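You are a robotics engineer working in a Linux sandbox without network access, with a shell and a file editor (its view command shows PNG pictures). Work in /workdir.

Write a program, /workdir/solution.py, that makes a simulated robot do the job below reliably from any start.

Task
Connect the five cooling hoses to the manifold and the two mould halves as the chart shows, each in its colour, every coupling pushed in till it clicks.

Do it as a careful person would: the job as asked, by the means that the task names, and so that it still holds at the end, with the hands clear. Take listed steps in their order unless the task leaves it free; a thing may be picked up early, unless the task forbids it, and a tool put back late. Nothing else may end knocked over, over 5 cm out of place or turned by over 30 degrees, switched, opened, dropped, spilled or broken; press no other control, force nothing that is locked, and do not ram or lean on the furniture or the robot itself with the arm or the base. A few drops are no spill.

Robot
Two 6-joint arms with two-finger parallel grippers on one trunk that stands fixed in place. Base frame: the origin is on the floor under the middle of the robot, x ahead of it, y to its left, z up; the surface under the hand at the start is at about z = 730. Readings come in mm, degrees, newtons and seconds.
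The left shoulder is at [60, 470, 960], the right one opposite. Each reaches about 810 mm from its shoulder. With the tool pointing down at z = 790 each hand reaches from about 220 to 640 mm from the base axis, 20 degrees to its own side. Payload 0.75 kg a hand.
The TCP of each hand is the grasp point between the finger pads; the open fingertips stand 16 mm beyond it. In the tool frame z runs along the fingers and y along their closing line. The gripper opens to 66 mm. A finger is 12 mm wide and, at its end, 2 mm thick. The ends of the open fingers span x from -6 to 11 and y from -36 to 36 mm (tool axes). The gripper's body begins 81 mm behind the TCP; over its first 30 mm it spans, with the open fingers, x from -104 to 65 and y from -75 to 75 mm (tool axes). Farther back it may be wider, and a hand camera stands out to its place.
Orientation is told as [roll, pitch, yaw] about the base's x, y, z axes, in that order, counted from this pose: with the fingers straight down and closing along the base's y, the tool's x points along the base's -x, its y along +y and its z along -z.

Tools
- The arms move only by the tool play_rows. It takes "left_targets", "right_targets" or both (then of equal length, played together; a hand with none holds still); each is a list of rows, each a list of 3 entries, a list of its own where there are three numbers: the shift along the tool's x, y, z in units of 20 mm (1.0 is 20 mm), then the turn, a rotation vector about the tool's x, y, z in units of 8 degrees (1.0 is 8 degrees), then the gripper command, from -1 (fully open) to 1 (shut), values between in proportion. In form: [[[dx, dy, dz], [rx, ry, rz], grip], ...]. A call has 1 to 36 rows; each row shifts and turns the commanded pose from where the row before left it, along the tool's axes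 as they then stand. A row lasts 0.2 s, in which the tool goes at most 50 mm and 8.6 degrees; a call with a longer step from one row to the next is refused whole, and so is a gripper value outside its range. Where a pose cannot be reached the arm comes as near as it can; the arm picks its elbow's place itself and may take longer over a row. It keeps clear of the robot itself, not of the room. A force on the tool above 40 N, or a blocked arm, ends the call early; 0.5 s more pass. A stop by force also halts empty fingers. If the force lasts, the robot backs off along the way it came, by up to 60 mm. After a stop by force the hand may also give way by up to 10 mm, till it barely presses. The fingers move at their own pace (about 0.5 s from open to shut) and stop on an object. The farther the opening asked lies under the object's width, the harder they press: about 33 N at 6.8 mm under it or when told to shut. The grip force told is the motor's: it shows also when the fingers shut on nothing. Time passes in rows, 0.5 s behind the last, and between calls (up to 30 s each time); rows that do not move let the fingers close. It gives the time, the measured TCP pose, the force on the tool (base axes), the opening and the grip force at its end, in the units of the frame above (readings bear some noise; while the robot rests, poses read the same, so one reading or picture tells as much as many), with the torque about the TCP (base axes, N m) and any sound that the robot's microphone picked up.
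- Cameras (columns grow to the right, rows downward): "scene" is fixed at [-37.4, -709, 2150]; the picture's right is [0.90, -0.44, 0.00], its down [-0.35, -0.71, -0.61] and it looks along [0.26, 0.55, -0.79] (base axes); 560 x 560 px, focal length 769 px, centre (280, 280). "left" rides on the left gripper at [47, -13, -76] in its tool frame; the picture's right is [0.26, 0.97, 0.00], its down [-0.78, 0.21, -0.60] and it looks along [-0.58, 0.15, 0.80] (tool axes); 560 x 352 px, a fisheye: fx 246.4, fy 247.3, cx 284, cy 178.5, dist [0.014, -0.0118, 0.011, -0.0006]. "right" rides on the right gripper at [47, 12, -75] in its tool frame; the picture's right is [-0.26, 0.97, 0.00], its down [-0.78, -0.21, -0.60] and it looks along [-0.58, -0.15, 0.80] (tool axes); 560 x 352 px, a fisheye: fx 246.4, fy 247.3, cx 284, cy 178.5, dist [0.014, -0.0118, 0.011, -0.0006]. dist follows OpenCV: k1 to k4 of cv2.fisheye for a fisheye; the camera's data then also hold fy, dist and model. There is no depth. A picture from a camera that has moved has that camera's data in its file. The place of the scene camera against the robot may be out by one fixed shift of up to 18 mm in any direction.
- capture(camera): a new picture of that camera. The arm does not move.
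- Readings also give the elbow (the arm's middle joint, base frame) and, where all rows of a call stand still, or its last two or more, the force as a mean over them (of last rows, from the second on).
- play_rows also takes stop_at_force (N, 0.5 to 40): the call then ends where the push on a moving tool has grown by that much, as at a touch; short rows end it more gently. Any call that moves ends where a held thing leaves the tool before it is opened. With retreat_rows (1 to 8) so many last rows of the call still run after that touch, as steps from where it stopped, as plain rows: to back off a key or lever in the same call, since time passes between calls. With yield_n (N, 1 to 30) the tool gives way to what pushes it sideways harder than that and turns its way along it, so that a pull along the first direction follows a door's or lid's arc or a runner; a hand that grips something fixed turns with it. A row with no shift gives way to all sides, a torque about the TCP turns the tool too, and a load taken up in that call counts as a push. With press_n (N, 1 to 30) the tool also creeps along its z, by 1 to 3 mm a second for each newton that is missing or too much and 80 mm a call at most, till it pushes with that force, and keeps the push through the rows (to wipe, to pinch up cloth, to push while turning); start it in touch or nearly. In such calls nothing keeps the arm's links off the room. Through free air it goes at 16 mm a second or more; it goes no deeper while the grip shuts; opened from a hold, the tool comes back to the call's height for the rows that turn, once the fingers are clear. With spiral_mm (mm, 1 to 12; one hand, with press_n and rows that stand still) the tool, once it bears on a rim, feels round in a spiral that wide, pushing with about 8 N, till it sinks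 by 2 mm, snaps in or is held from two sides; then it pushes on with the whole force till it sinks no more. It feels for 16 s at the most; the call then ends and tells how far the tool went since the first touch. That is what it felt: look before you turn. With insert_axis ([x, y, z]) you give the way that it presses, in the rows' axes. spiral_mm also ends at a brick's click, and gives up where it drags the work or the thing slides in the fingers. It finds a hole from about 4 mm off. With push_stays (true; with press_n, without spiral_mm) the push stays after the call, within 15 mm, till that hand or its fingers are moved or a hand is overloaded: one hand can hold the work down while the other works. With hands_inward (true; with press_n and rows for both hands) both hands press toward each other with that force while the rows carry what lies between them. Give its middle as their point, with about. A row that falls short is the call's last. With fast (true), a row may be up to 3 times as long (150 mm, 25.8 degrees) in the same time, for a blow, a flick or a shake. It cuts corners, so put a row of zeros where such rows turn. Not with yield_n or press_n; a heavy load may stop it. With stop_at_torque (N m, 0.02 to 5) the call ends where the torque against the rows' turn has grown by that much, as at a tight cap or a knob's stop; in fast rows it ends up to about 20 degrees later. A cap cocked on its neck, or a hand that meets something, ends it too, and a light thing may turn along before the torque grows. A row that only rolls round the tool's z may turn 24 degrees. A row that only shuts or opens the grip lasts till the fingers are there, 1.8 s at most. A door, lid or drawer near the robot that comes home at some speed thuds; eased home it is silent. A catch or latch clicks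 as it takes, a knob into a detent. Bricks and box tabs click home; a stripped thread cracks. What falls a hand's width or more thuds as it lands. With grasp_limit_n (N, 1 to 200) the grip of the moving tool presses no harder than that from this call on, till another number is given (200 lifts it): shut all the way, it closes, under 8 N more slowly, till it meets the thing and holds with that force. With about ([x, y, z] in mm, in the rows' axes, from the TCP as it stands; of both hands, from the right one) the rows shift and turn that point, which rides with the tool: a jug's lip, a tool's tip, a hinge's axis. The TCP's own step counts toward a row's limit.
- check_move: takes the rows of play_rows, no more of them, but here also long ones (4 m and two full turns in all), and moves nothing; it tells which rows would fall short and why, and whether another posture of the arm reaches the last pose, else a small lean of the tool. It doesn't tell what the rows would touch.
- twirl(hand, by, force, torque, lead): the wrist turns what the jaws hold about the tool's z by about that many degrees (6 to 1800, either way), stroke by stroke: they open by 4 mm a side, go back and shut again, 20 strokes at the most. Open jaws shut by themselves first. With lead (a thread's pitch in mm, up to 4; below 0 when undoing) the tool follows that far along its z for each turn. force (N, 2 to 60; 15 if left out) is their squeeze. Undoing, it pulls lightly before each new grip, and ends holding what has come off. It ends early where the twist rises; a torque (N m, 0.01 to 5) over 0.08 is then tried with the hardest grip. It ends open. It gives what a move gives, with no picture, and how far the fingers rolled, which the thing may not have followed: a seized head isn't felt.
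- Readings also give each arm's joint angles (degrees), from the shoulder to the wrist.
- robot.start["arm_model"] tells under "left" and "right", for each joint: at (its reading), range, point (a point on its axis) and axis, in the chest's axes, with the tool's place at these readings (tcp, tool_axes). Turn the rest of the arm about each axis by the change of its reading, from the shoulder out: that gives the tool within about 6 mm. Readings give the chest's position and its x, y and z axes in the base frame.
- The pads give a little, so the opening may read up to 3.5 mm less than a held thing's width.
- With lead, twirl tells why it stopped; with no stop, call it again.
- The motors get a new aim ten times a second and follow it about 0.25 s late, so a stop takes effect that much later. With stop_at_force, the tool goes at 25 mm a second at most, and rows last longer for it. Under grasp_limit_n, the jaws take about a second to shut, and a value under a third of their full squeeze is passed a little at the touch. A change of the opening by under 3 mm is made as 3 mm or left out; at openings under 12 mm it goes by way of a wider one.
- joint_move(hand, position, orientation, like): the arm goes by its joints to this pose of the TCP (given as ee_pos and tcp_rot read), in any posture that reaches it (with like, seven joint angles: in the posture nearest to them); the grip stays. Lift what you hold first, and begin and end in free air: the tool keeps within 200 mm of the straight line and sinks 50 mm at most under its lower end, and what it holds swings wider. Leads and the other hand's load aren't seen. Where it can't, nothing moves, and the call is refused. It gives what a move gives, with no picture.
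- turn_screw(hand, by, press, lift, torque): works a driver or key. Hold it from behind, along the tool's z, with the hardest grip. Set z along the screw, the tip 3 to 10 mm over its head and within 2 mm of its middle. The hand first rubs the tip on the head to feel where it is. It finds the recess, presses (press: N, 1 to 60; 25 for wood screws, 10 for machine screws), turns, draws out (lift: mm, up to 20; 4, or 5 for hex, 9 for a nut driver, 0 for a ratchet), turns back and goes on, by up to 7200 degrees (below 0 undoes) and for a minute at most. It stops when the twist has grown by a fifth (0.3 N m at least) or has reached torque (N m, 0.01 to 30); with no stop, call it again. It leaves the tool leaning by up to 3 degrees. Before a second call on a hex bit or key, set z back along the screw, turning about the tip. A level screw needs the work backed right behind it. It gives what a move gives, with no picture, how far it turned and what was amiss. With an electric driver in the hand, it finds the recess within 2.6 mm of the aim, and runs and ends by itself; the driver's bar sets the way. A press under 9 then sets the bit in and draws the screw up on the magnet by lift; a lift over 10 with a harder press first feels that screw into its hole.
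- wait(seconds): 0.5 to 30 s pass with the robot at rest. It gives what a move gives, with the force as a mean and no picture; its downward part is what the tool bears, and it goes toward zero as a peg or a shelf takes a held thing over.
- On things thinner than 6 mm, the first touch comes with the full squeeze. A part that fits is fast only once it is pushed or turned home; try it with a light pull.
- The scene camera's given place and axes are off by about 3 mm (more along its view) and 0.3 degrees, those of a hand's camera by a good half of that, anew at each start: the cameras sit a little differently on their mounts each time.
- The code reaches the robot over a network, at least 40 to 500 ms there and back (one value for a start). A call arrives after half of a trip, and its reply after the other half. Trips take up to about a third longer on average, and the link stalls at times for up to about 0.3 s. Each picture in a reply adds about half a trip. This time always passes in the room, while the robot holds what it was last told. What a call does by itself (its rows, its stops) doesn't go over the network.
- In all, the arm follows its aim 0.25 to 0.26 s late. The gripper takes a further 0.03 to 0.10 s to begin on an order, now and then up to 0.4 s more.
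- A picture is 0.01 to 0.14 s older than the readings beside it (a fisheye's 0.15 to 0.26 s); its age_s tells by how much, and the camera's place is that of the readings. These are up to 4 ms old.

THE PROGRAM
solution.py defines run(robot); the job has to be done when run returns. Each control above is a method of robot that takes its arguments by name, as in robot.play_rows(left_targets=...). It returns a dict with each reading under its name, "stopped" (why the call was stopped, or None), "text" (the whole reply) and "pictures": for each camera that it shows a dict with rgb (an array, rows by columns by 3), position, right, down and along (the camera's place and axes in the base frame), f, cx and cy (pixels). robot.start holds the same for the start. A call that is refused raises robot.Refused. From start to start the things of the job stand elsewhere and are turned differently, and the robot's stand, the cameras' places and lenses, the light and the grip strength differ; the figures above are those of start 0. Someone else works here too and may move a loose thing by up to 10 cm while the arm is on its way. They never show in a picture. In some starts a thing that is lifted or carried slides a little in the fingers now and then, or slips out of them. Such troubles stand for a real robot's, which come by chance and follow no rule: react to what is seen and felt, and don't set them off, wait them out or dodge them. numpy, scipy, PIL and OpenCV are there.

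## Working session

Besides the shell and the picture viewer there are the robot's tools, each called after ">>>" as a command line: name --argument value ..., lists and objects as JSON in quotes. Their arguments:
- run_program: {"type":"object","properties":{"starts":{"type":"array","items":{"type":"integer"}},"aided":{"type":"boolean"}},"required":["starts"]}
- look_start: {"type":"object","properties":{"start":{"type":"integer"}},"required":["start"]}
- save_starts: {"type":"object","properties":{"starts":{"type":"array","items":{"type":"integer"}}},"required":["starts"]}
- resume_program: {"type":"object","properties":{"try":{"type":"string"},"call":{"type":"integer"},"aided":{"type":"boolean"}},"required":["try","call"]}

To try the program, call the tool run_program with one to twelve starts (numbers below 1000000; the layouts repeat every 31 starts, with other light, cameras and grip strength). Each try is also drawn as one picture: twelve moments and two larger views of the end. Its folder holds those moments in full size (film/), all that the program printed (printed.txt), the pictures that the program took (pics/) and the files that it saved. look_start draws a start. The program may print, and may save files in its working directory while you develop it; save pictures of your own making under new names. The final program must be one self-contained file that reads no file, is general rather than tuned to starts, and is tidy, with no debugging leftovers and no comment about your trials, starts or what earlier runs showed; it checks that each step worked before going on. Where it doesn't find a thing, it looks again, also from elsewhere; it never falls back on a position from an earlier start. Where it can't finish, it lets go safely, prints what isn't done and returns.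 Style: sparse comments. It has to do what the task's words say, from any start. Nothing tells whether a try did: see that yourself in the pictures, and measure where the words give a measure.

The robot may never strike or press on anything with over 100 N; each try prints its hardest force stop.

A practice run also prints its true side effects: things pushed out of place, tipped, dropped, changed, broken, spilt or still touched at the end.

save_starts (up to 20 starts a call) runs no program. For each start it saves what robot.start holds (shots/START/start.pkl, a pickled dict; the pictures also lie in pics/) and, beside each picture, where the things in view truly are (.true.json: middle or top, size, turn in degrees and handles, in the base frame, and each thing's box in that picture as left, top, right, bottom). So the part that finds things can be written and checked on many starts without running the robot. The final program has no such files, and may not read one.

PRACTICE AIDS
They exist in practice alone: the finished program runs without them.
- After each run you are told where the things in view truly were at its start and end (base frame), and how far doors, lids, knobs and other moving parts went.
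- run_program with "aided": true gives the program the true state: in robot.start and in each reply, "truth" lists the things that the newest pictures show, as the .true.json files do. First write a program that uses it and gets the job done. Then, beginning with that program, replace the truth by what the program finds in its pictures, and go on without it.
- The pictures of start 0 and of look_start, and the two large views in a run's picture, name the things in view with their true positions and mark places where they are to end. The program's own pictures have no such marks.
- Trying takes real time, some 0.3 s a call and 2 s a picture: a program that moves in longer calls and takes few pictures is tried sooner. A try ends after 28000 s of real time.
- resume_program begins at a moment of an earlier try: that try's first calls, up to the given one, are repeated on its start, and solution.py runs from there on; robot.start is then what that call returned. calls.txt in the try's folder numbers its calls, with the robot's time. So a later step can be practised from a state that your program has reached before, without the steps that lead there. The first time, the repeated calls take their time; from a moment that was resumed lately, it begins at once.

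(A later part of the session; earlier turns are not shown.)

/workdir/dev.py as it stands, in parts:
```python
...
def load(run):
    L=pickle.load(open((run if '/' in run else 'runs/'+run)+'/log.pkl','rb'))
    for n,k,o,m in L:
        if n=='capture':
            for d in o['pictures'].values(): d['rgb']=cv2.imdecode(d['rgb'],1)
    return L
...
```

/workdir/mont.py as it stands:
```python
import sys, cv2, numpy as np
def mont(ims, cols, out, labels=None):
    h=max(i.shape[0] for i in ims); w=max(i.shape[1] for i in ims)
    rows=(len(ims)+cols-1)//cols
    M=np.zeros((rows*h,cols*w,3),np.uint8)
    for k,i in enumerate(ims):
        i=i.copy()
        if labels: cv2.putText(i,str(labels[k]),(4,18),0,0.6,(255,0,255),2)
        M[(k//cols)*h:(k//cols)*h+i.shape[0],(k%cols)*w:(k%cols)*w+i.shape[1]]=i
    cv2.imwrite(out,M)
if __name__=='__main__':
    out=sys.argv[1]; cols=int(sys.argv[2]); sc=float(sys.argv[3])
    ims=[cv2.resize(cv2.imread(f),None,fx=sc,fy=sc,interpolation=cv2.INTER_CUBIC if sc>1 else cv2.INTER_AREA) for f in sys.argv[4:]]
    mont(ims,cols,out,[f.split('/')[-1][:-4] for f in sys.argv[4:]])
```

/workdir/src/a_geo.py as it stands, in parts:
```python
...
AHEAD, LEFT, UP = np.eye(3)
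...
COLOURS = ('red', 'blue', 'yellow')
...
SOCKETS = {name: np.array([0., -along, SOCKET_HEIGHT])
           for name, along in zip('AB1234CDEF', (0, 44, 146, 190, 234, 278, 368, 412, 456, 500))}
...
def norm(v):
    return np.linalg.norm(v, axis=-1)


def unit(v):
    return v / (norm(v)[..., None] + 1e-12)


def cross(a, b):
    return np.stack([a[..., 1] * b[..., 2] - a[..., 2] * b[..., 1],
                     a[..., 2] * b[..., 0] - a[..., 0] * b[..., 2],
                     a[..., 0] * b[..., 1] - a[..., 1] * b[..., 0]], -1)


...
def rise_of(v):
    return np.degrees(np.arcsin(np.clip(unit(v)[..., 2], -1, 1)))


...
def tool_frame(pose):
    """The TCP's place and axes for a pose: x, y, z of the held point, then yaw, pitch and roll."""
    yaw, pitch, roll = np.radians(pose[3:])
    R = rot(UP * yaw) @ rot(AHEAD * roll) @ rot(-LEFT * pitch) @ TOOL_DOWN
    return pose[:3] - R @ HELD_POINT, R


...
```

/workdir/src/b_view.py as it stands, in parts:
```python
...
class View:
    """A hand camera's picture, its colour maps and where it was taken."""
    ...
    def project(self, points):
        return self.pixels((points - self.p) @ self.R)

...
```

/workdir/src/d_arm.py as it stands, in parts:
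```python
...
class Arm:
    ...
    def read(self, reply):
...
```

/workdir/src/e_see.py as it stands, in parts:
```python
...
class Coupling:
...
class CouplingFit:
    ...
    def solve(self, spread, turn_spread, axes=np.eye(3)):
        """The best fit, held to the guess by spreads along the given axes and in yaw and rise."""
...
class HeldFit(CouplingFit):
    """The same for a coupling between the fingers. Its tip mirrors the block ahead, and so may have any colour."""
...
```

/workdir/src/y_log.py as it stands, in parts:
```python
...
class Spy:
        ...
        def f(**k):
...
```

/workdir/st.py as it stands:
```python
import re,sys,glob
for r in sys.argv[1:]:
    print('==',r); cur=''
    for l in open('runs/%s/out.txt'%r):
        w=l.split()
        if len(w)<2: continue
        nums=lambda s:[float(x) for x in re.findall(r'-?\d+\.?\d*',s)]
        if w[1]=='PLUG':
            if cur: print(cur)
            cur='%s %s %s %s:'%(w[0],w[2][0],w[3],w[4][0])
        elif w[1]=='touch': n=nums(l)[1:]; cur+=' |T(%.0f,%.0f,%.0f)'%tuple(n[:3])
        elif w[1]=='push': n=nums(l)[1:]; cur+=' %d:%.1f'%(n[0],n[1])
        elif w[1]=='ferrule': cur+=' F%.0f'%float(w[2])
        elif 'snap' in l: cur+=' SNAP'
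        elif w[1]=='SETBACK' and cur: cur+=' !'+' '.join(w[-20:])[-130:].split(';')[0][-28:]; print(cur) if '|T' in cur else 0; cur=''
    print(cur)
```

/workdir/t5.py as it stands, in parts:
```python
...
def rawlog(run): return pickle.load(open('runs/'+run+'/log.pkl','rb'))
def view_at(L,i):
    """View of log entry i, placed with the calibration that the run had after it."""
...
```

```bash
cd /workdir && python3 st5.py 033; python3 t18.py 033_start48:96 033_start40:98 033_start43:104 033_start35:412 033_start39:648
```

```text
033_start48:96 [1.31, 1.29, 1.76, 1.29, 0.84] 0.91 7.783850304584426 6.643159343903432
033_start40:98 [1.28, 1.29, 1.77, 1.3, 0.84] 0.91 6.333769687793026 9.777959079010163
033_start43:104 [1.29, 1.28, 1.76, 1.29, 0.84] 0.91 8.867435613032622 3.349232549011509
033_start35:412 [0.35, 1.25, 1.7, 1.24, 0.84] 0.90 7.227225626037327 6.710043599625931
033_start39:648 [0.3, 1.22, 1.71, 1.26, 0.74] 0.79 3.5657050011882485 -0.3885255944627257
```

View /workdir/v/a.png

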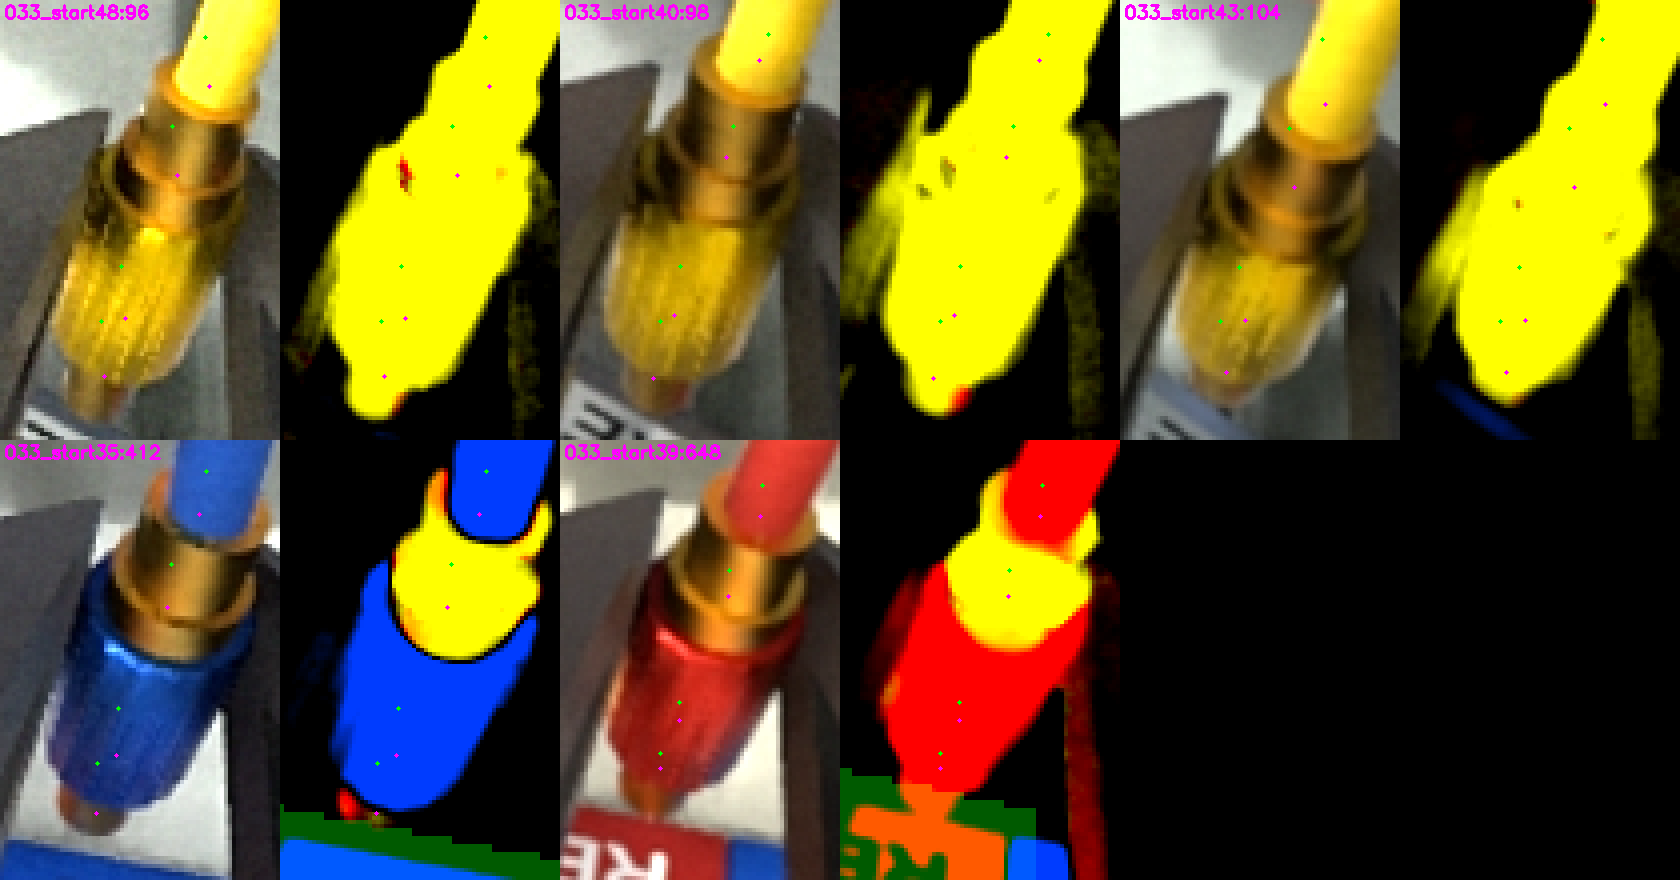

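```bash
cd /workdir && cat t5.py | head -40; grep -n -B14 -A6 "^96 held" runs/033_start48/out.txt; grep -n -B14 -A3 "^98 held" runs/033_start40/out.txt;  grep -n -B14 -A3 "^104 held" runs/033_start43/out.txt
```

```text
exec(open('dev.py').read())
import re
def rawlog(run): return pickle.load(open('runs/'+run+'/log.pkl','rb'))
def view_at(L,i):
    """View of log entry i, placed with the calibration that the run had after it."""
    st=L[0][2]; cal=Calibration({h:Chain(st['arm_model'][h],np.array(st['chest position'])) for h in SIDES})
    vars(cal).update(L[min(i+1,len(L)-1)][3]['cal'])
    j=i
    while L[j][0]=='capture': j-=1
    side=L[i][1]['camera']; a=Arm(side,cal,L[j][2]); d=dict(L[i][2]['pictures'][side]); d['rgb']=cv2.imdecode(d['rgb'],1)
    v=View(d,a.told,a.opening); v.rgb=d['rgb']; v.side=side; v.truth=L[i][2].get('truth'); v.cal=cal; v.arm=a
    return cal.place(v,side,a.q).mind_blocks()
if __name__=='__main__':
  D=[]
  for run in sys.argv[1:]:
    L=rawlog(run); base=L[0][3]['base']; colour='red'; socket='B'
    for l in open('runs/%s/out.txt'%run):
        w=l.split()
        if len(w)>2 and w[1]=='PLUG': colour,socket=w[2],w[3]
        if len(w)>2 and w[1]=='held':
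            n=[float(x) for x in re.findall(r'-?\d+\.?\d*',l)]; i=int(w[0])-base
            j=i
            while L[j][0]=='capture': j-=1
            D.append(dict(run=run,call=int(w[0]),colour=colour,socket=socket,taken=np.array(n[4:7]),pitch=round(n[8]),L=[(L[0][0],L[0][1],{k:v for k,v in L[0][2].items() if k!='pictures'},L[0][3]),L[j],L[i],(0,0,0,L[min(i+1,len(L)-1)][3])]))
    print(run,len(D))
  pickle.dump(D,open('/tmp/held.pkl','wb'))
44-74   option yellow 1 D -118 snags 0.0 cover 0.0 sequel 14.8 left 10.6
45-74 PLUG yellow D left [-138.2 -259.7   13.5   66.3   17.6   20. ] 30.0 cpu 38
46-77 hover [-138.1 -255.9   10.4] [-1.  -1.  -0.4] 68 -2 m 1.07 TRUE [ 2.9  1.7 -2.3] tilt 88
47-79 hover [-138.7 -254.9   10. ] [-0.6  1.  -0.4] 69 -2 m 1.07 TRUE [ 3.5  0.8 -1.9] tilt 88
48-84 down 5.0 [ 0.8 -3.8  6.8  0.1  0.2 -0.1] [ 0.5 -1.3  2.2]
49-85 down 2.0 [-0.1 -2.8  3.7  0.   0.1 -0.2] [ 0.4 -1.   2. ]
50-86 down -1.0 [-0.7 -2.5  1.4 -0.1  0.1 -0.1] [-0.9 -0.3  2. ]
51-87 down -4.0 [-2.  -0.5 -1.3 -0.1  0.1  0. ] [ 1.6 -2.6  3.8]
52-88 down -7.0 [-1.7 -0.6 -1.5 -0.1  0.1 -0.1] [ 2.8 -5.2  8. ]
53-90 shut 14.4 [-2.8  0.1 -1.2  0.   0.2  0.3] [-5.1  6.4  1.9]
54-91 carry 0 [-1.9  0.4 -3. ] [-4.1  5.4 -0.4] 14.4
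55-92 carry 1 [-0.9 -1.4 -0.5] [ 5.1 -7.2 -2.6] 14.4
56-93 carry 2 [-0.8  1.5  2.2] [ 3.3 -5.9 -3.7] 14.4
57-94 carry 3 [0.6 1.9 0.5] [-4.7  5.5  0.5] 14.4
58:96 held [-11.6   2.1  20.6] from [-3.8 -0.  18.2] ang [-0.6 15. ] 20 m 0.89 ['D'] now [-42.7  -4.1 -11.1] TRUE [-0.3  3.   5. ] tilt 82
59-98 rings ['D', '2'] [-26.2  -3.2  -4.3]
60-101 near [-3.2 -0.3 -1.2]
61-102 touch [ 0.9 -0.6  0.7] [-6.4  6.5  1.1]
62-103 push 6 [ 2.7 -0.7  0.6] [-12.8   6.1   2.6]
63-104 push 10 [ 3.2 -1.7 -0.8] [-18.2   8.5   4. ]
64-105 push 13 [ 3.6 -2.2 -2.7] [-15.    4.1   0.2]
45-76    seated E [-11.6   4.8   1.3] 1.06
46-76   option yellow 1 D -116 snags 0.0 cover 0.0 sequel 7.2 left 3.7
47-76 PLUG yellow D left [-131.2 -251.2   19.1   64.5   12.7    0. ] 30.0 cpu 36
48-81 hover [-128.  -252.2    9.7] [ 1.5 -4.4 -9.6] 61 -15 m 1.06 TRUE [ 5.3 -3.   1.3] tilt 74
49-83 hover [-128.1 -252.1    9.9] [-0.1  0.   0.2] 62 -16 m 1.06 TRUE [ 5.4 -2.9  0.9] tilt 74
50-87 down 5.0 [-0.2  0.1  5.   0.3  0.2 -0.2] [-0.3 -0.5  2.7]
51-88 down 2.0 [-0.9  0.2  1.3  0.1  0.1  0.2] [-2.6  3.   2.2]
52-89 down -1.0 [ 0.6  0.5 -1.8  0.   0.3  0. ] [-1.   0.9  2.4]
53-90 down -4.0 [ 0.6  0.3 -2.   0.   0.2  0. ] [-1.5  0.1  7.7]
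54-92 shut 14.7 [-0.3  0.7 -1.9  0.2  0.2  0.2] [-2.1  0.5  6.4]
55-93 carry 0 [-1.3  2.5 -4.1] [ 2.1 -0.4 -4.2] 14.7
56-94 carry 1 [-0.5 -2.2  1.3] [-3.2  5.   1.5] 14.7
57-95 carry 2 [ 0.8  1.9 -2.1] [ 3.8 -6.  -3.9] 14.7
58-96 carry 3 [0.9 3.3 1.7] [-5.7  5.1  1.1] 14.4
59:98 held [-9.7  0.6 15.6] from [-3.8 -0.  13.8] ang [ 0.3 15. ] 20 m 0.87 ['D'] now [-44.6  -3.7  -8.2] TRUE [ 1.3 -2.8  4.9] tilt 80
60-100 rings ['D'] [-23.5  -1.5  -3.7]
61-103 near [-4.2  0.9 -0. ]
62-104 touch [ 0.8 -0.7  0.3] [-6.4  6.2  1.8]
47-83    seated E [-10.8  -6.8  -9.2] 0.97
48-83   option yellow 1 D -108 snags 0.0 cover 0.0 sequel 9.9 left 13.9
49-83 PLUG yellow D left [-114.7 -251.9   12.6   79.7   14.8   14. ] 30.0 cpu 41
50-86 hover [-115.5 -246.9    9. ] [-1.2  0.6 -1.7] 76 -4 m 1.07 TRUE [ 7.8 -0.1  1.9] tilt 79
51-88 hover [-115.9 -246.4    8.9] [-0.4  0.5 -0.1] 77 -5 m 1.06 TRUE [ 8.2 -0.6  2. ] tilt 79
52-93 down 5.0 [ 0.6 -2.1  6.5 -0.2 -0.2 -0.4] [ 0.8 -2.5  1.4]
53-94 down 2.0 [ 0.9 -2.2  6.2 -0.2 -0.2 -0.5] [-1.4  2.1  1.8]
54-95 down -1.0 [ 0.3 -1.6  2.8 -0.3 -0.4 -0.7] [ 2.1 -3.2  1.5]
55-96 down -4.0 [ 0.5 -1.7  1.9 -0.2 -0.5 -0.7] [-5.9  7.5  6.4]
56-98 shut 14.4 [ 0.1 -2.5  3.3 -0.5 -0.5 -0.8] [ 2.2 -3.4  3.9]
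57-99 carry 0 [-0.9  1.4  1.3] [-8.5 10.4  0.1] 14.4
58-100 carry 1 [-1.6 -2.  -4.1] [ 6.6 -9.5 -3. ] 14.4
59-101 carry 2 [0.9 3.5 2. ] [ 4.8 -8.1 -3.5] 14.4
60-102 carry 3 [1.7 2.9 0.4] [-6.1  7.9  1.5] 14.4
61:104 held [-12.2   2.4  19.7] from [-3.8 -0.  17. ] ang [-0.7 16.2] 20 m 0.90 ['D'] now [-43.2  -3.3 -11.5] TRUE [1.8 3.1 7.2] tilt 75
62-106 rings ['F', 'D'] [-24.9  -3.5  -4.1]
63-109 near [-4.2 -0.6 -0.4]
64-110 touch [-0.  -1.5 -0.4] [-7.3  7.7  2.1]
```

```bash
cd /workdir && ls runs | tail -40 | tr '\n' ' '; cat > st11.py <<'EOF'
import sys,re,glob,numpy as np
np.set_printoptions(linewidth=220,suppress=True,precision=1)
n=lambda s:[float(x) for x in re.findall(r'-?\d+\.?\d*',s)]
for pat in sys.argv[1:]:
  for run in sorted(glob.glob('runs/'+pat+'*')):
    cur=None
    for l in open(run+'/out.txt'):
        w=l.split()
        if len(w)<2: continue
        if w[1]=='PLUG': cur=dict(c=w[2],s=w[3],arm=w[4],pose=n(l.split('[')[1])[:6],k=0,down=[])
        if w[1] in('SHIFT','survey','RESEAT'): cur=None
        if not cur: continue
        if w[1]=='hover': v=n(l); cur['hz']=v[3]; cur['rise']=v[8]; cur['ttilt']=v[-1]
        if w[1]=='down': cur['down'].append(n(l))
        if w[1]=='shut': cur['shut']=n(l)[2:5]
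        if w[1]=='held' and cur['k']==0:
            cur['k']=1; v=n(l.split("m ")[0]); held=np.array(v[1:4]); taken=np.array(v[4:7]); t=np.radians(v[9]); ax=np.array([-np.cos(t),0,np.sin(t)]); up=np.array([-np.sin(t),0,-np.cos(t)])
            T=n(l.split('TRUE')[1]); hp=np.radians(v[9]-15)
            # mould -> tool (roll ignored)
            X=-np.array([np.cos(hp),0,np.sin(hp)]); Z=np.array([np.sin(hp),0,-np.cos(hp)])
            tr=held+[T[:3]@X,0,T[:3]@Z]
            d=cur['down'][-1]
            cur['line']='%s %4s %-6s %s %-5s roll %3.0f hz %4.1f rise %3.0f(%3.0f) lastdown %4.1f Fz %4.1f shutz %4.1f | slide %5.1f dpitch %5.1f m %.2f | true along %5.1f up %5.1f dpitch %4.0f'%(run[5:],w[0],cur['c'],cur['s'],cur['arm'],cur['pose'][5],cur['hz'],cur['rise'],cur['ttilt']-90,d[4],d[-1],cur['shut'][2],(held-taken)@ax,v[9]-v[8],n(l.split('m ')[1])[0],(tr-taken)@ax,(tr-taken)@up,(T[3]-90)+15)
            cur['miss']=0; last=cur
        if w[1]=='missed': cur['miss']+=1
        if 'line' in cur and (w[1]=='**' and 'snap' in l or w[1]=='**' and 'click' in l or w[1]=='SETBACK'):
            print(cur['line'],'miss',cur['miss'],'SETBACK' if w[1]=='SETBACK' else ''); cur=None
EOF
python3 st11.py 033 031 030 > /tmp/h.txt; wc -l /tmp/h.txt; awk '{print}' /tmp/h.txt | sort -k22,22n | cut -c1-175 | tail -50
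```

```text
020_start24 021_start0 022_start0 023_start0 024_start0 025_start0 026_start0 027_start45 027_start46 027_start53 027_start62 028_start41 028_start46 028_start47 028_start60 029_start46 029_start50 029_start54 029_start67 029_start68 029_start69 030_start33 030_start42 030_start44 030_start50 030_start54 030_start68 031_start32 031_start33 031_start34 031_start52 031_start55 031_start59 032_start55 033_start35 033_start39 033_start40 033_start43 033_start48 033_start49 0 /tmp/h.txtTraceback (most recent call last):
  File "/workdir/st11.py", line 17, in <module>
    cur['k']=1; v=n(l.split("m ")[0]); held=np.array(v[1:4]); taken=np.array(v[4:7]); t=np.radians(v[9]); ax=np.array([-np.cos(t),0,np.sin(t)]); up=np.array([-np.sin(t),0,-np.cos(t)])
                                                                                                   ~^^^
IndexError: list index out of range
```

```bash
cd /workdir && sed -i 's/v=n(l.split("m ")\[0\])/v=n(l.split(" m ")[0])/; s/n(l.split(.m .)\[1\])\[0\]/n(l.split(" m ")[1])[0]/' st11.py && python3 st11.py 033 031 030 > /tmp/h.txt; wc -l /tmp/h.txt; python3 - <<'EOF'
import re
L=open('/tmp/h.txt').read().splitlines()
L.sort(key=lambda l: float(l.split('slide')[1].split()[0]))
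for l in L[:8]+['...']+L[-45:]: print(l[:1]+l[1:4]+l[9:])
EOF
```

```text
188 /tmp/h.txt
031_32   51 yellow E left  roll  14 hz  9.0 rise   0(  0) lastdown -0.1 Fz  7.0 shutz  2.2 | slide  -8.9 dpitch  -4.6 m 1.06 | true along -11.9 up  -4.1 dpitch    1 miss 0 
033_35   96 yellow D left  roll  20 hz  8.8 rise  -0( -3) lastdown -0.4 Fz  9.7 shutz  0.1 | slide  -6.5 dpitch   1.2 m 1.07 | true along   1.4 up  -0.3 dpitch    2 miss 0 
030_33  192 red    3 left  roll  20 hz  7.4 rise   0(  0) lastdown  4.5 Fz  6.9 shutz  4.6 | slide  -5.3 dpitch   8.2 m 0.80 | true along  -3.9 up  -4.3 dpitch   16 miss 1 
030_42  678 blue   C left  roll -20 hz  8.4 rise   1(  0) lastdown  3.7 Fz  9.8 shutz  4.5 | slide  -5.3 dpitch  -2.7 m 0.91 | true along   1.6 up   0.7 dpitch   14 miss 0 
033_40  445 red    B left  roll  14 hz  8.5 rise   4(  4) lastdown -1.7 Fz 18.1 shutz -1.8 | slide  -5.2 dpitch   1.9 m 1.06 | true along   2.9 up   4.3 dpitch   -1 miss 0 
033_49  399 blue   C left  roll   0 hz  7.9 rise   1(  0) lastdown  0.1 Fz  6.8 shutz  0.8 | slide  -5.0 dpitch  -0.4 m 1.06 | true along  -3.7 up   1.2 dpitch    1 miss 0 
033_35   47 yellow E left  roll   7 hz  8.9 rise   1(  0) lastdown -2.0 Fz  9.6 shutz -1.8 | slide  -4.3 dpitch  -0.1 m 1.06 | true along   2.8 up   1.8 dpitch    1 miss 0 
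031_52  144 yellow D right roll  -7 hz  7.6 rise  -2( -3) lastdown  0.1 Fz  5.6 shutz  0.1 | slide  -3.9 dpitch  -0.7 m 1.06 | true along  -4.6 up   1.1 dpitch   -1 miss 0 
...
030_50   46 yellow E left  roll   7 hz  9.1 rise   1(  0) lastdown -1.6 Fz  8.2 shutz -1.7 | slide   2.0 dpitch   2.5 m 1.00 | true along  -0.8 up   0.4 dpitch   16 miss 0 
031_59  710 red    4 left  roll   0 hz  6.5 rise   0(  0) lastdown  1.2 Fz 13.8 shutz  1.5 | slide   2.1 dpitch   2.0 m 0.71 | true along   7.5 up   1.7 dpitch    0 miss 0 
033_35  235 red    4 left  roll   0 hz  6.6 rise   1(  0) lastdown -1.6 Fz  8.0 shutz -1.5 | slide   2.2 dpitch   0.7 m 0.99 | true along   6.1 up   2.3 dpitch   -1 miss 0 
033_35  486 blue   2 left  roll   0 hz  6.8 rise   1(  0) lastdown -1.1 Fz  9.9 shutz -1.0 | slide   2.2 dpitch   1.2 m 1.04 | true along   6.4 up  -0.4 dpitch   -2 miss 0 
033_40  339 red    4 left  roll   0 hz  7.2 rise  -2( -3) lastdown -3.1 Fz 14.2 shutz -2.9 | slide   2.2 dpitch   2.0 m 1.00 | true along   6.8 up   4.7 dpitch   -2 miss 1 
031_32  590 blue   A left  roll   0 hz  6.7 rise   0(  0) lastdown -0.3 Fz 22.7 shutz  0.0 | slide   2.3 dpitch   1.6 m 1.02 | true along   0.5 up  -0.2 dpitch    0 miss 0 
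031_59  665 red    F right roll   7 hz  8.3 rise   1(  0) lastdown  0.5 Fz  7.3 shutz  0.4 | slide   2.6 dpitch   2.6 m 1.01 | true along   7.6 up   1.7 dpitch    0 miss 0 
033_39  872 blue   A left  roll   0 hz  5.9 rise  -1(  0) lastdown -0.3 Fz 24.0 shutz  0.1 | slide   2.7 dpitch   1.3 m 1.02 | true along   7.7 up   0.7 dpitch    1 miss 0 
030_68  573 red    4 left  roll   0 hz  7.2 rise  -3( -5) lastdown -2.1 Fz 15.8 shutz -1.5 | slide   2.7 dpitch  -1.4 m 0.68 | true along  -0.3 up   1.0 dpitch   12 miss 4 
033_40  245 yellow D left  roll   0 hz  8.6 rise   0(  0) lastdown -3.6 Fz  9.4 shutz -3.2 | slide   2.8 dpitch   3.2 m 0.89 | true along   5.3 up   3.6 dpitch    3 miss 0 
031_33  148 red    B left  roll   0 hz  7.2 rise   0(  0) lastdown  0.4 Fz 10.3 shutz  0.4 | slide   2.8 dpitch   1.9 m 0.98 | true along   2.2 up   0.3 dpitch    0 miss 0 
033_39  485 red    B left  roll   0 hz  6.3 rise  -0(  0) lastdown -0.1 Fz 16.5 shutz -0.1 | slide   2.9 dpitch   1.8 m 1.04 | true along   7.3 up   1.8 dpitch    0 miss 0 
033_49  308 red    B left  roll   0 hz  7.6 rise  -0(  0) lastdown -1.0 Fz 11.3 shutz -0.7 | slide   2.9 dpitch   2.1 m 1.03 | true along   7.1 up   4.7 dpitch    1 miss 0 
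031_34  340 red    F right roll   0 hz  7.9 rise   1(  0) lastdown -2.1 Fz  9.0 shutz -2.1 | slide   2.9 dpitch   3.4 m 1.02 | true along  -8.1 up   0.6 dpitch    0 miss 1 
030_42  237 red    3 left  roll   7 hz  7.9 rise   1(  0) lastdown  2.1 Fz 16.1 shutz  1.3 | slide   2.9 dpitch   0.0 m 0.87 | true along   4.8 up   2.4 dpitch   15 miss 0 
030_44  222 yellow D left  roll   0 hz 11.0 rise -13(-10) lastdown -6.3 Fz  5.5 shutz -6.5 | slide   2.9 dpitch   8.8 m 0.90 | true along   3.6 up   6.1 dpitch   16 miss 2 SETBACK
030_54  478 blue   C right roll   0 hz  7.4 rise  -1(  0) lastdown  0.9 Fz 12.1 shutz  1.0 | slide   3.1 dpitch   0.6 m 0.97 | true along  -2.1 up  -3.1 dpitch   15 miss 1 
031_32  455 red    B left  roll   0 hz  6.9 rise  -0(  0) lastdown -0.6 Fz 17.3 shutz -0.3 | slide   3.2 dpitch   3.5 m 1.01 | true along   0.7 up  -0.2 dpitch    0 miss 0 
031_55  449 yellow D left  roll   7 hz 11.2 rise -13(-15) lastdown -5.3 Fz  1.4 shutz -5.3 | slide   3.3 dpitch   8.8 m 0.92 | true along  -0.7 up   2.4 dpitch    2 miss 0 
031_34  603 blue   1 left  roll   0 hz  8.1 rise   0(  0) lastdown -0.5 Fz 13.7 shutz -0.1 | slide   3.4 dpitch  -0.5 m 0.32 | true along  -3.7 up  -2.1 dpitch    0 miss 0 
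030_68  722 blue   1 left  roll -20 hz  8.2 rise   1(  0) lastdown  1.2 Fz  9.2 shutz  1.1 | slide   3.4 dpitch   0.1 m 0.78 | true along   1.7 up  -1.0 dpitch   14 miss 0 
033_39  648 red    3 left  roll   0 hz 10.9 rise -15(-14) lastdown -6.0 Fz  3.4 shutz -5.8 | slide   3.6 dpitch  -0.2 m 0.80 | true along   4.2 up   5.2 dpitch    0 miss 0 SETBACK
031_34  164 yellow D left  roll  -7 hz 15.1 rise  -5( -4) lastdown  0.1 Fz  2.7 shutz -0.8 | slide   3.7 dpitch   2.3 m 0.94 | true along  -2.1 up  -3.1 dpitch    5 miss 0 
031_34  458 blue   C right roll   0 hz  7.7 rise   1(  0) lastdown -2.5 Fz  9.3 shutz -2.6 | slide   3.8 dpitch   7.0 m 0.98 | true along  -7.6 up   0.1 dpitch    5 miss 0 
030_33  150 red    B left  roll   0 hz  7.0 rise  -0(  0) lastdown  0.6 Fz 12.2 shutz  0.7 | slide   3.9 dpitch   2.1 m 1.04 | true along   1.8 up  -0.5 dpitch   15 miss 0 
033_49  527 red    F right roll   0 hz  7.6 rise  -0(  0) lastdown -1.1 Fz  9.0 shutz  0.1 | slide   4.0 dpitch   1.3 m 1.02 | true along   4.0 up   1.4 dpitch    0 miss 0 
031_52  419 red    3 left  roll  -7 hz  8.2 rise   1(  0) lastdown  0.8 Fz  6.7 shutz  1.2 | slide   4.2 dpitch  10.1 m 0.70 | true along   1.9 up   2.1 dpitch    0 miss 0 SETBACK
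031_55  554 red    B left  roll   0 hz  7.9 rise   1(  0) lastdown -2.7 Fz 22.2 shutz -2.4 | slide   4.3 dpitch   4.0 m 1.02 | true along  -2.2 up   0.0 dpitch    1 miss 0 
033_48  466 red    4 left  roll   0 hz 11.0 rise -15(-15) lastdown -6.6 Fz  4.4 shutz -6.7 | slide   4.4 dpitch   2.5 m 0.82 | true along   1.5 up   6.8 dpitch    2 miss 2 
031_55  116 blue   1 left  roll -20 hz 11.5 rise   1(  0) lastdown -4.7 Fz  5.4 shutz -4.9 | slide   4.4 dpitch   1.9 m 0.63 | true along   1.7 up  -1.3 dpitch    0 miss 0 
031_32  298 red    4 left  roll   0 hz  7.3 rise   0(  0) lastdown -0.6 Fz 10.0 shutz -0.5 | slide   4.5 dpitch   3.9 m 0.59 | true along  -0.0 up   0.6 dpitch    0 miss 0 
031_55   47 blue   A left  roll   0 hz  6.9 rise   1(  0) lastdown -2.6 Fz  8.4 shutz -2.5 | slide   4.7 dpitch   3.1 m 0.83 | true along  -2.7 up   1.1 dpitch    0 miss 1 
030_44  487 red    F right roll   7 hz  8.2 rise   1(  0) lastdown -2.3 Fz  9.3 shutz -3.0 | slide   4.7 dpitch   8.5 m 0.93 | true along   5.4 up   3.2 dpitch   19 miss 0 
030_50  285 red    F right roll   0 hz 19.8 rise   3(  0) lastdown -1.2 Fz 11.4 shutz -1.1 | slide   4.8 dpitch   4.1 m 1.00 | true along   1.6 up   0.1 dpitch   17 miss 1 
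030_68  300 blue   C left  roll  -7 hz  7.4 rise   1(  0) lastdown  0.1 Fz  9.6 shutz -0.2 | slide   5.3 dpitch   5.3 m 0.98 | true along   1.8 up  -1.4 dpitch   18 miss 0 
031_33  441 red    4 left  roll   0 hz 10.8 rise -13(-12) lastdown -5.4 Fz  8.2 shutz -5.5 | slide   6.0 dpitch   8.4 m 0.68 | true along  -2.5 up   4.5 dpitch    2 miss 0 SETBACK
031_55  638 red    F right roll   0 hz 11.0 rise -11(-11) lastdown -5.3 Fz  1.9 shutz -5.5 | slide   6.0 dpitch   4.8 m 0.97 | true along   0.6 up   1.6 dpitch    0 miss 1 
033_35  412 blue   2 left  roll   0 hz  9.6 rise -10(-11) lastdown -5.6 Fz  3.3 shutz -6.1 | slide   6.2 dpitch   3.8 m 0.91 | true along   4.9 up   3.5 dpitch    0 miss 0 SETBACK
033_40   98 yellow D left  roll   0 hz  9.9 rise -16(-16) lastdown -2.0 Fz  7.7 shutz -1.9 | slide   6.2 dpitch   5.0 m 0.87 | true along   6.1 up   5.4 dpitch    5 miss 8 SETBACK
033_49  106 yellow D left  roll  20 hz 10.9 rise  -4( -8) lastdown -2.3 Fz  3.8 shutz -0.9 | slide   7.4 dpitch  -1.6 m 0.90 | true along   2.8 up   4.9 dpitch    1 miss 2 
030_68  432 red    F left  roll   0 hz 10.6 rise -12(-12) lastdown -5.9 Fz  2.8 shutz -6.0 | slide   7.6 dpitch   2.3 m 0.83 | true along  -3.2 up   1.0 dpitch   15 miss 1 SETBACK
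030_33  925 red    4 left  roll -14 hz 12.4 rise -22(-23) lastdown -1.2 Fz  3.2 shutz -1.0 | slide   7.7 dpitch  13.2 m 0.03 | true along -13.1 up -10.8 dpitch   19 miss 0 SETBACK
033_48   96 yellow D left  roll  20 hz 10.0 rise  -2( -2) lastdown -1.5 Fz  8.0 shutz -1.2 | slide   8.2 dpitch   5.0 m 0.89 | true along   6.6 up   5.2 dpitch    7 miss 9 SETBACK
033_43  104 yellow D left  roll  14 hz  8.9 rise  -5(-11) lastdown  1.9 Fz  6.4 shutz  3.3 | slide   8.8 dpitch   3.8 m 0.90 | true along   8.7 up   7.8 dpitch    0 miss 0 SETBACK
030_33 1050 red    4 left  roll   7 hz  9.0 rise -17(-15) lastdown -3.4 Fz 19.0 shutz -3.1 | slide  16.3 dpitch  -3.9 m 0.22 | true along -15.8 up  -9.8 dpitch   23 miss 0 SETBACK
```

```bash
cd /workdir && cat dev.py; cat > t23.py <<'EOF'
exec(open('t5.py').read().split("if __name__")[0])
import glob
n=lambda s:[float(x) for x in re.findall(r'-?\d+\.?\d*',s)]
D=[]
for pat in sys.argv[1:]:
  for run in sorted(glob.glob('runs/'+pat+'*')):
    run=run[5:]
    if run in('029_start68','032_start55'): continue
    L=rawlog(run); base=L[0][3]['base']
    x=L[-1][3]['cal']['x']; org=np.array([min((461,511,561),key=lambda a:abs(a-x[0])),min((372,422),key=lambda a:abs(a-x[1])),729.])
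    cur=None; att=None
    def close(ok):
        global att
        if att and 'true' in att: att['ok']=ok; D.append(att)
        att=None
    for l in open('runs/%s/out.txt'%run):
        w=l.split()
        if len(w)<2: continue
        if w[1]=='PLUG': close(True); cur=dict(run=run,colour=w[2],socket=w[3],side=w[4],pose=np.array(n(l.split('[')[1])[:6]),opening=n(l.split(']')[1])[0],k=0)
        if w[1]=='SETBACK' and att: att['setback']=l; close(False)
        if w[1] in('SHIFT','survey','RESEAT'): close(True); cur=None
        if not cur: continue
        if w[1]=='hover': v=n(l); cur.update(hz=v[3],hyaw=v[7],rise=v[8])
        if w[1]=='down': v=n(l); cur.update(down=np.array(v[2:5]),Fz=v[-1])
        if w[1]=='shut': cur['shut']=np.array(n(l)[2:5])
        if w[1]=='held':
            v=n(l.split(' m ')[0]); i=int(w[0])-base; V=view_at(L,i)
            p,R=V.tool; u=V.project(p+R@np.array([-5,0,15.])).astype(int)
            d={k:getattr(V,k) for k in('f','c','k','p','R','tool','mount','free','depth')}; d['depth']=d['depth'].astype(np.float16); d['maps']=(V.maps*255).astype(np.uint8); d['plain']=(V.plain*255).astype(np.uint8); d['jpg']=cv2.imencode('.png',V.rgb[max(u[1]-70,0):u[1]+70,u[0]-45:u[0]+45])[1]; d['corner']=np.array([u[0]-45,max(u[1]-70,0)])
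            import zlib
            att=dict(cur,call=int(w[0]),held=np.array(v[1:4]),taken=np.array(v[4:7]),pitch=v[-1],view=zlib.compress(pickle.dumps(d),1)); cur['k']+=1
        if w[1]=='rings' and att:
            i=int(w[0])-base; V=view_at(L,i); T=V.truth; s=org+SOCKETS[cur['socket']]
            c=min((t for t in T if t['name']==cur['colour']+' hose coupling'),key=lambda t:norm(np.array(t['centre'])-s+[50,0,0]))
            t=np.radians(c['tilt']-90); p,R=V.tool
            att.update(true=(np.array(c['centre'])-org-p)@R,true_axis=np.array([np.cos(t),0,np.sin(t)])@R,R=R,rings=l.count("'")//2)
        if w[1]=='touch' and att: att['touch']=np.array(n(l)[1:4])
        if w[1]=='missed': close(False)
    close(True); print(run,len(D),flush=True)
pickle.dump(D,open('/tmp/held2.pkl','wb'))
EOF
time python3 t23.py 028 029 030 031 033 | tail -3; ls -la /tmp/held2.pkl
```

```text
import glob,pickle,sys,time
for f in sorted(glob.glob('/workdir/src/[a-w]_*.py')): exec(compile(open(f).read(),f,'exec'))
from mont import mont
np.set_printoptions(linewidth=200,suppress=True,precision=1)
def told(o,h): return np.array(o[h+'_ee_pos']),Rotation.from_euler('xyz',o[h+'_tcp_rot'],degrees=True).as_matrix()@TOOL_DOWN
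def old_views(run):
    L=pickle.load(open(run+'/log.pkl','rb')); st=L[0][2]
    K={h:Chain(st['arm_model'][h],np.array(st['chest position'])) for h in SIDES}; cal=Calibration(K); out=[]
    for e in L:
        n,k,o=e[:3]
        if n!='capture': last=o; continue
        h=k['camera']
        if h=='scene': continue
        q=K[h].ik(*told(last,h),np.radians(np.array(last[h+'_joint angles'])[JOINTS]))
        v=View(o['pictures'][h],told(last,h),last[h+'_gripper_width']); v.rgb=o['pictures'][h]['rgb']; v.side=h; v.q=q; v.truth=o.get('truth')
        v.before=cal.place(v,h,q).project(cal.RINGS)
        v.seen=cal.observe(v,h,q); out.append(v)
    return cal,out
def overlay(v):
    im=v.rgb[...,::-1].copy(); cs,_=cv2.findContours(v.free.astype(np.uint8),cv2.RETR_LIST,cv2.CHAIN_APPROX_NONE); cv2.drawContours(im,cs,-1,(0,255,0),1)
    for m,s,p in v.rings(): cv2.circle(im,tuple(np.int32(m+.5)),int(s/2+3),dict(grey=(255,255,255),red=(0,0,255),blue=(255,0,0))[p],1)
    for n,u in zip(SOCKETS,v.project(Calibration.RINGS)): cv2.circle(im,tuple(np.int32(u+.5)),1,(0,255,0) if n in v.seen else (255,0,255),-1)
    return im
def mapim(v):
    return np.clip(v.maps@np.array([[0,0,255],[255,60,0],[0,255,255]],np.float32),0,255).astype(np.uint8)
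def load(run):
    L=pickle.load(open((run if '/' in run else 'runs/'+run)+'/log.pkl','rb'))
    for n,k,o,m in L:
        if n=='capture':
            for d in o['pictures'].values(): d['rgb']=cv2.imdecode(d['rgb'],1)
    return L
def views(run,upto=10**9):
    L=load(run); st=L[0][2]
    cal=Calibration({h:Chain(st['arm_model'][h],np.array(st['chest position'])) for h in SIDES}); arms={h:Arm(h,cal,st) for h in SIDES}; out=[]
    base=L[0][3].get('base',0)
    if L[0][3].get('cal'): vars(cal).update(L[0][3]['cal'])
    for i,(n,k,o,m) in enumerate(L[:upto]):
        if n!='capture':
            for a in arms.values(): a.read(o)
            continue
        a=arms[k['camera']]; d=o['pictures'][a.side]
        v=View(d,a.told,a.opening); v.rgb=d['rgb']; v.side=a.side; v.q=a.q; v.truth=o.get('truth'); v.call=i+base; v.meta=m; v.tag=m['tag']; v.lean=m['arms'][a.side]['lean']
        v.before=cal.place(v,a.side,a.q).project(cal.RINGS); v.plugged=m.get('job',{}).get('plugged',set()); v.sockets=v.seen=cal.observe(v,a.side,a.q,v.plugged); out.append(v)
    return cal,out
def topview(sv,hoses=(),k=3):
    g=np.moveaxis(np.maximum(sv.grid[...,0],.0),0,-1)
    im=np.clip(g@np.array([[0,0,255],[255,60,0],[0,255,255]],np.float32),0,255).astype(np.uint8)
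    im=cv2.resize(im[::-1,::-1],None,fx=k,fy=k)
    px=lambda p: np.int32((np.array(sv.SHAPE[:2])-.5-(p[...,:2]-sv.LOW[:2])/3)*k)[...,::-1]
    for h in hoses:
        col=dict(red=(180,180,255),blue=(255,220,150),yellow=(255,255,255))[h.colour]
        cv2.polylines(im,[px(h.line)],False,col,1)
        for a in h.ends: cv2.arrowedLine(im,tuple(px(a.at(-24))),tuple(px(a.at(24))),(255,0,255),1)
    return im
def pr(*a): print(*a)
033_start43 346
033_start48 365
033_start49 377
-rw-r--r-- 1 agent agent 44106837 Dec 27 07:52 /tmp/held2.pkl
real	1m31.494s
user	1m29.403s
sys	0m1.674s
```

```bash
cd /workdir && cat > t24.py <<'EOF'
exec(open('dev.py').read())
import zlib
D=pickle.load(open('/tmp/held2.pkl','rb')); grid=np.dstack(np.meshgrid(np.arange(560),np.arange(352)))
def getview(r):
    d=pickle.loads(zlib.decompress(r['view'])); v=View.__new__(View); vars(v).update(d); v.grid=grid; v.maps=v.maps.astype(np.float32)/255; v.plain=v.plain.astype(np.float32)/255; v.depth=v.depth.astype(np.float32); return v
def taken(r,mode):
    t=np.radians(r['pitch']); ax=np.array([-np.cos(t),0,np.sin(t)]); c=r['taken'].copy()
    grounded=r['hz']+4*np.sin(np.radians(-r['rise']))<13; flat=abs(r['rise'])<8
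    R=tool_frame(np.r_[0,0,0,r['hyaw'],r['pitch']+r['rise'],r['pose'][5]])[1]
    d=r['shut']@R*[1,0,1]
    if grounded:
        if mode=='nose' and not flat: c-=d
        if mode=='all': c-=d
        if mode=='stall' and (not flat or r['down'][2]<-4.5): c-=d
        if mode=='half': c-=d*(1 if not flat or r['down'][2]<-4.5 else .5)
    return c,ax
for r in D: r['F']=None
def fitter(r):
    if r['F'] is None:
        v=getview(r); p,R=v.tool; c,ax=taken(r,'half'); r['F']=HeldFit([v],Coupling(r['colour'],p+R@c,R@ax),blur=.6); r['tool']=v.tool; r['cam']=v.mount[0]
    return r['F']
def fit(r,mode,spread,turn,bloom=0):
    F=fitter(r); p,R=r['tool']; c,ax=taken(r,mode); F.bloom=bloom
    F.guess=g=Coupling(r['colour'],p+R@c,R@ax); s=F.solve(spread,[.3,turn*(2 if r['k'] else 1)],np.c_[g.axis,R[:,1],cross(g.axis,R[:,1])])
    return (s.centre-p)@R,s.axis@R,s.match
def err(r,c,ax):
    tip=c+24*ax; tt=r['true']+24*r['true_axis']; ray=unit(tip-r['cam']); up=unit(cross(ray,LEFT))
    return [(tt-tip)@ray,(tt-tip)@up,*(r['R']@(tt-tip))[[0,2]],rise_of(r['R']@r['true_axis'])-rise_of(r['R']@ax)]
def report(name,f,sel=lambda r:r['k']==0):
    S=[r for r in D if sel(r) and norm(r['true']-r['taken'])<16]; E=np.array([err(r,*f(r)[:2]) for r in S]); out=''
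    for col in COLOURS:
        e=E[[r['colour']==col for r in S]]; out+=' | %s %s %s'%(col[0],np.median(e,0),e.std(0))
    e=E-np.median(E,0); print('%-28s'%name,out,'big z',(np.abs(e[:,3])>3).sum(),'big x',(np.abs(e[:,2])>4).sum(),len(S),flush=True); return S,E
if __name__=='__main__':
    print('ray, up, x, z, pitch')
    for mode in('old','nose','stall','half','all'): report('nofit '+mode,lambda r:taken(r,mode))
    for mode in('old','stall','half','all'): report('fit '+mode,lambda r:fit(r,mode,[5,1.5,.3],2))
    for sp in([2,1.5,1],[2,1.5,2],[1,1.5,1],[5,1.5,2]): report('fit half %s'%sp,lambda r:fit(r,'half',sp,2))
EOF
time python3 t24.py
```

```text
ray, up, x, z, pitchTraceback (most recent call last):
  File "/workdir/t24.py", line 36, in <module>
    for mode in('old','nose','stall','half','all'): report('nofit '+mode,lambda r:taken(r,mode))
                                                    ~~~~~~^^^^^^^^^^^^^^^^^^^^^^^^^^^^^^^^^^^^^^
  File "/workdir/t24.py", line 30, in report
    S=[r for r in D if sel(r) and norm(r['true']-r['taken'])<16]; E=np.array([err(r,*f(r)[:2]) for r in S]); out=''
                                                                              ~~~^^^^^^^^^^^^^
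  File "/workdir/t24.py", line 27, in err
    tip=c+24*ax; tt=r['true']+24*r['true_axis']; ray=unit(tip-r['cam']); up=unit(cross(ray,LEFT))
                                                              ~^^^^^^^
KeyError: 'cam'

real	0m0.937s
user	0m0.960s
sys	0m0.147s
```

```bash
cd /workdir && sed -i "s/^for r in D: r\['F'\]=None/for r in D: r['F']=None; r['cam']=np.array([47,-13 if r['side']=='left' else 12,-76.])/" t24.py && time python3 t24.py
```

```text
ray, up, x, z, pitch
nofit old                     | r [-3.5 -0.2 -2.6  1.8 -0.1] [2.5 1.9 2.4 2.  2. ] | b [-3.2 -0.5 -3.   1.5 -0.5] [2.  1.5 2.  1.5 1. ] | y [-3.  -1.  -2.3  0.5 -0.2] [2.7 2.8 2.8 2.5 2.1] big z 34 big x 27 274
nofit nose                    | r [-3.2 -0.4 -2.5  1.6 -0.1] [2.5 1.7 2.5 1.8 2. ] | b [-3.1 -0.5 -3.   1.5 -0.5] [2.  1.4 2.  1.4 1. ] | y [-2.2 -1.  -1.9  0.4 -0.2] [2.5 2.7 2.7 2.2 2.1] big z 24 big x 27 274
nofit stall                   | r [-3.2 -0.4 -2.5  1.6 -0.1] [2.5 1.7 2.5 1.8 2. ] | b [-3.1 -0.5 -3.   1.5 -0.5] [2.  1.4 2.  1.5 1. ] | y [-2.2 -1.  -1.9  0.4 -0.2] [2.5 2.7 2.7 2.2 2.1] big z 25 big x 27 274
nofit half                    | r [-3.5 -0.5 -2.8  1.6 -0.1] [2.  1.3 1.9 1.5 2. ] | b [-3.3 -0.5 -3.   1.4 -0.5] [1.5 1.  1.5 1.1 1. ] | y [-1.9 -0.9 -1.6  0.3 -0.2] [1.9 2.2 1.9 1.9 2.1] big z 16 big x 12 274
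nofit all                     | r [-3.6 -0.6 -3.   1.6 -0.1] [2.  1.1 1.8 1.5 2. ] | b [-3.4 -0.6 -3.1  1.5 -0.5] [1.4 0.8 1.3 1.  1. ] | y [-1.5 -0.6 -1.5  0.3 -0.2] [1.7 1.9 1.5 1.8 2.1] big z 14 big x 9 274
fit old                       | r [-3.9 -1.1 -3.8  1.2 -1.3] [2.6 1.  1.9 1.9 1.6] | b [-3.5 -1.  -3.4  1.3 -1.3] [2.  0.6 1.6 1.3 1. ] | y [-2.4 -0.7 -2.5  0.7 -0.4] [3.3 1.  2.5 2.3 1.8] big z 30 big x 16 274
fit stall                     | r [-3.5 -1.2 -3.6  1.  -1.3] [2.3 0.9 1.8 1.7 1.6] | b [-3.5 -1.  -3.4  1.3 -1.3] [2.  0.6 1.6 1.3 1. ] | y [-2.2 -0.8 -2.2  0.1 -0.3] [3.1 1.  2.3 2.2 1.7] big z 21 big x 13 274
fit half                      | r [-3.8 -1.2 -3.6  1.1 -1.4] [1.8 0.8 1.5 1.3 1.6] | b [-3.7 -1.  -3.6  1.2 -1.3] [1.4 0.6 1.2 1.  0.9] | y [-2.1 -0.6 -2.2  0.2 -0.2] [2.6 0.9 2.  1.8 1.7] big z 9 big x 8 274
fit all                       | r [-3.8 -1.2 -3.6  1.1 -1.3] [1.8 0.8 1.6 1.3 1.5] | b [-3.7 -1.  -3.5  1.2 -1.2] [1.4 0.6 1.2 1.  0.9] | y [-2.1 -0.7 -2.2  0.2 -0.2] [2.5 0.9 2.  1.7 1.8] big z 9 big x 7 274
fit half [2, 1.5, 1]          | r [-4.2 -1.1 -3.9  1.4 -1.4] [1.6 0.8 1.4 1.1 1.5] | b [-3.8 -1.  -3.6  1.3 -1.3] [1.2 0.6 1.  0.8 0.9] | y [-1.5 -0.7 -1.8  0.1 -0.2] [1.6 0.9 1.3 1.2 1.7] big z 6 big x 3 274
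fit half [2, 1.5, 2]          | r [-4.5 -1.  -4.1  1.6 -1.3] [1.6 0.8 1.4 1.1 1.5] | b [-4.  -0.9 -3.7  1.5 -1.3] [1.2 0.6 1.  0.8 0.9] | y [-1.2 -0.8 -1.5 -0.2  0. ] [1.4 0.9 1.2 1.1 1.7] big z 6 big x 2 274
fit half [1, 1.5, 1]          | r [-3.7 -1.  -3.4  1.2 -1.1] [1.7 0.8 1.5 1.2 1.5] | b [-3.7 -0.9 -3.4  1.2 -1.2] [1.3 0.6 1.1 0.9 0.8] | y [-1.5 -0.8 -1.9  0.  -0.1] [1.6 0.9 1.4 1.1 1.7] big z 4 big x 3 274
fit half [5, 1.5, 2]          | r [-5.1 -1.1 -4.7  1.9 -1.5] [1.5 0.8 1.4 1.  1.5] | b [-4.4 -0.9 -4.1  1.6 -1.5] [1.1 0.6 1.  0.7 0.9] | y [-1.3 -0.8 -1.4 -0.3  0. ] [1.5 0.9 1.2 1.2 1.7] big z 9 big x 11 274
real	3m10.293s
user	3m25.426s
sys	0m0.344s
```

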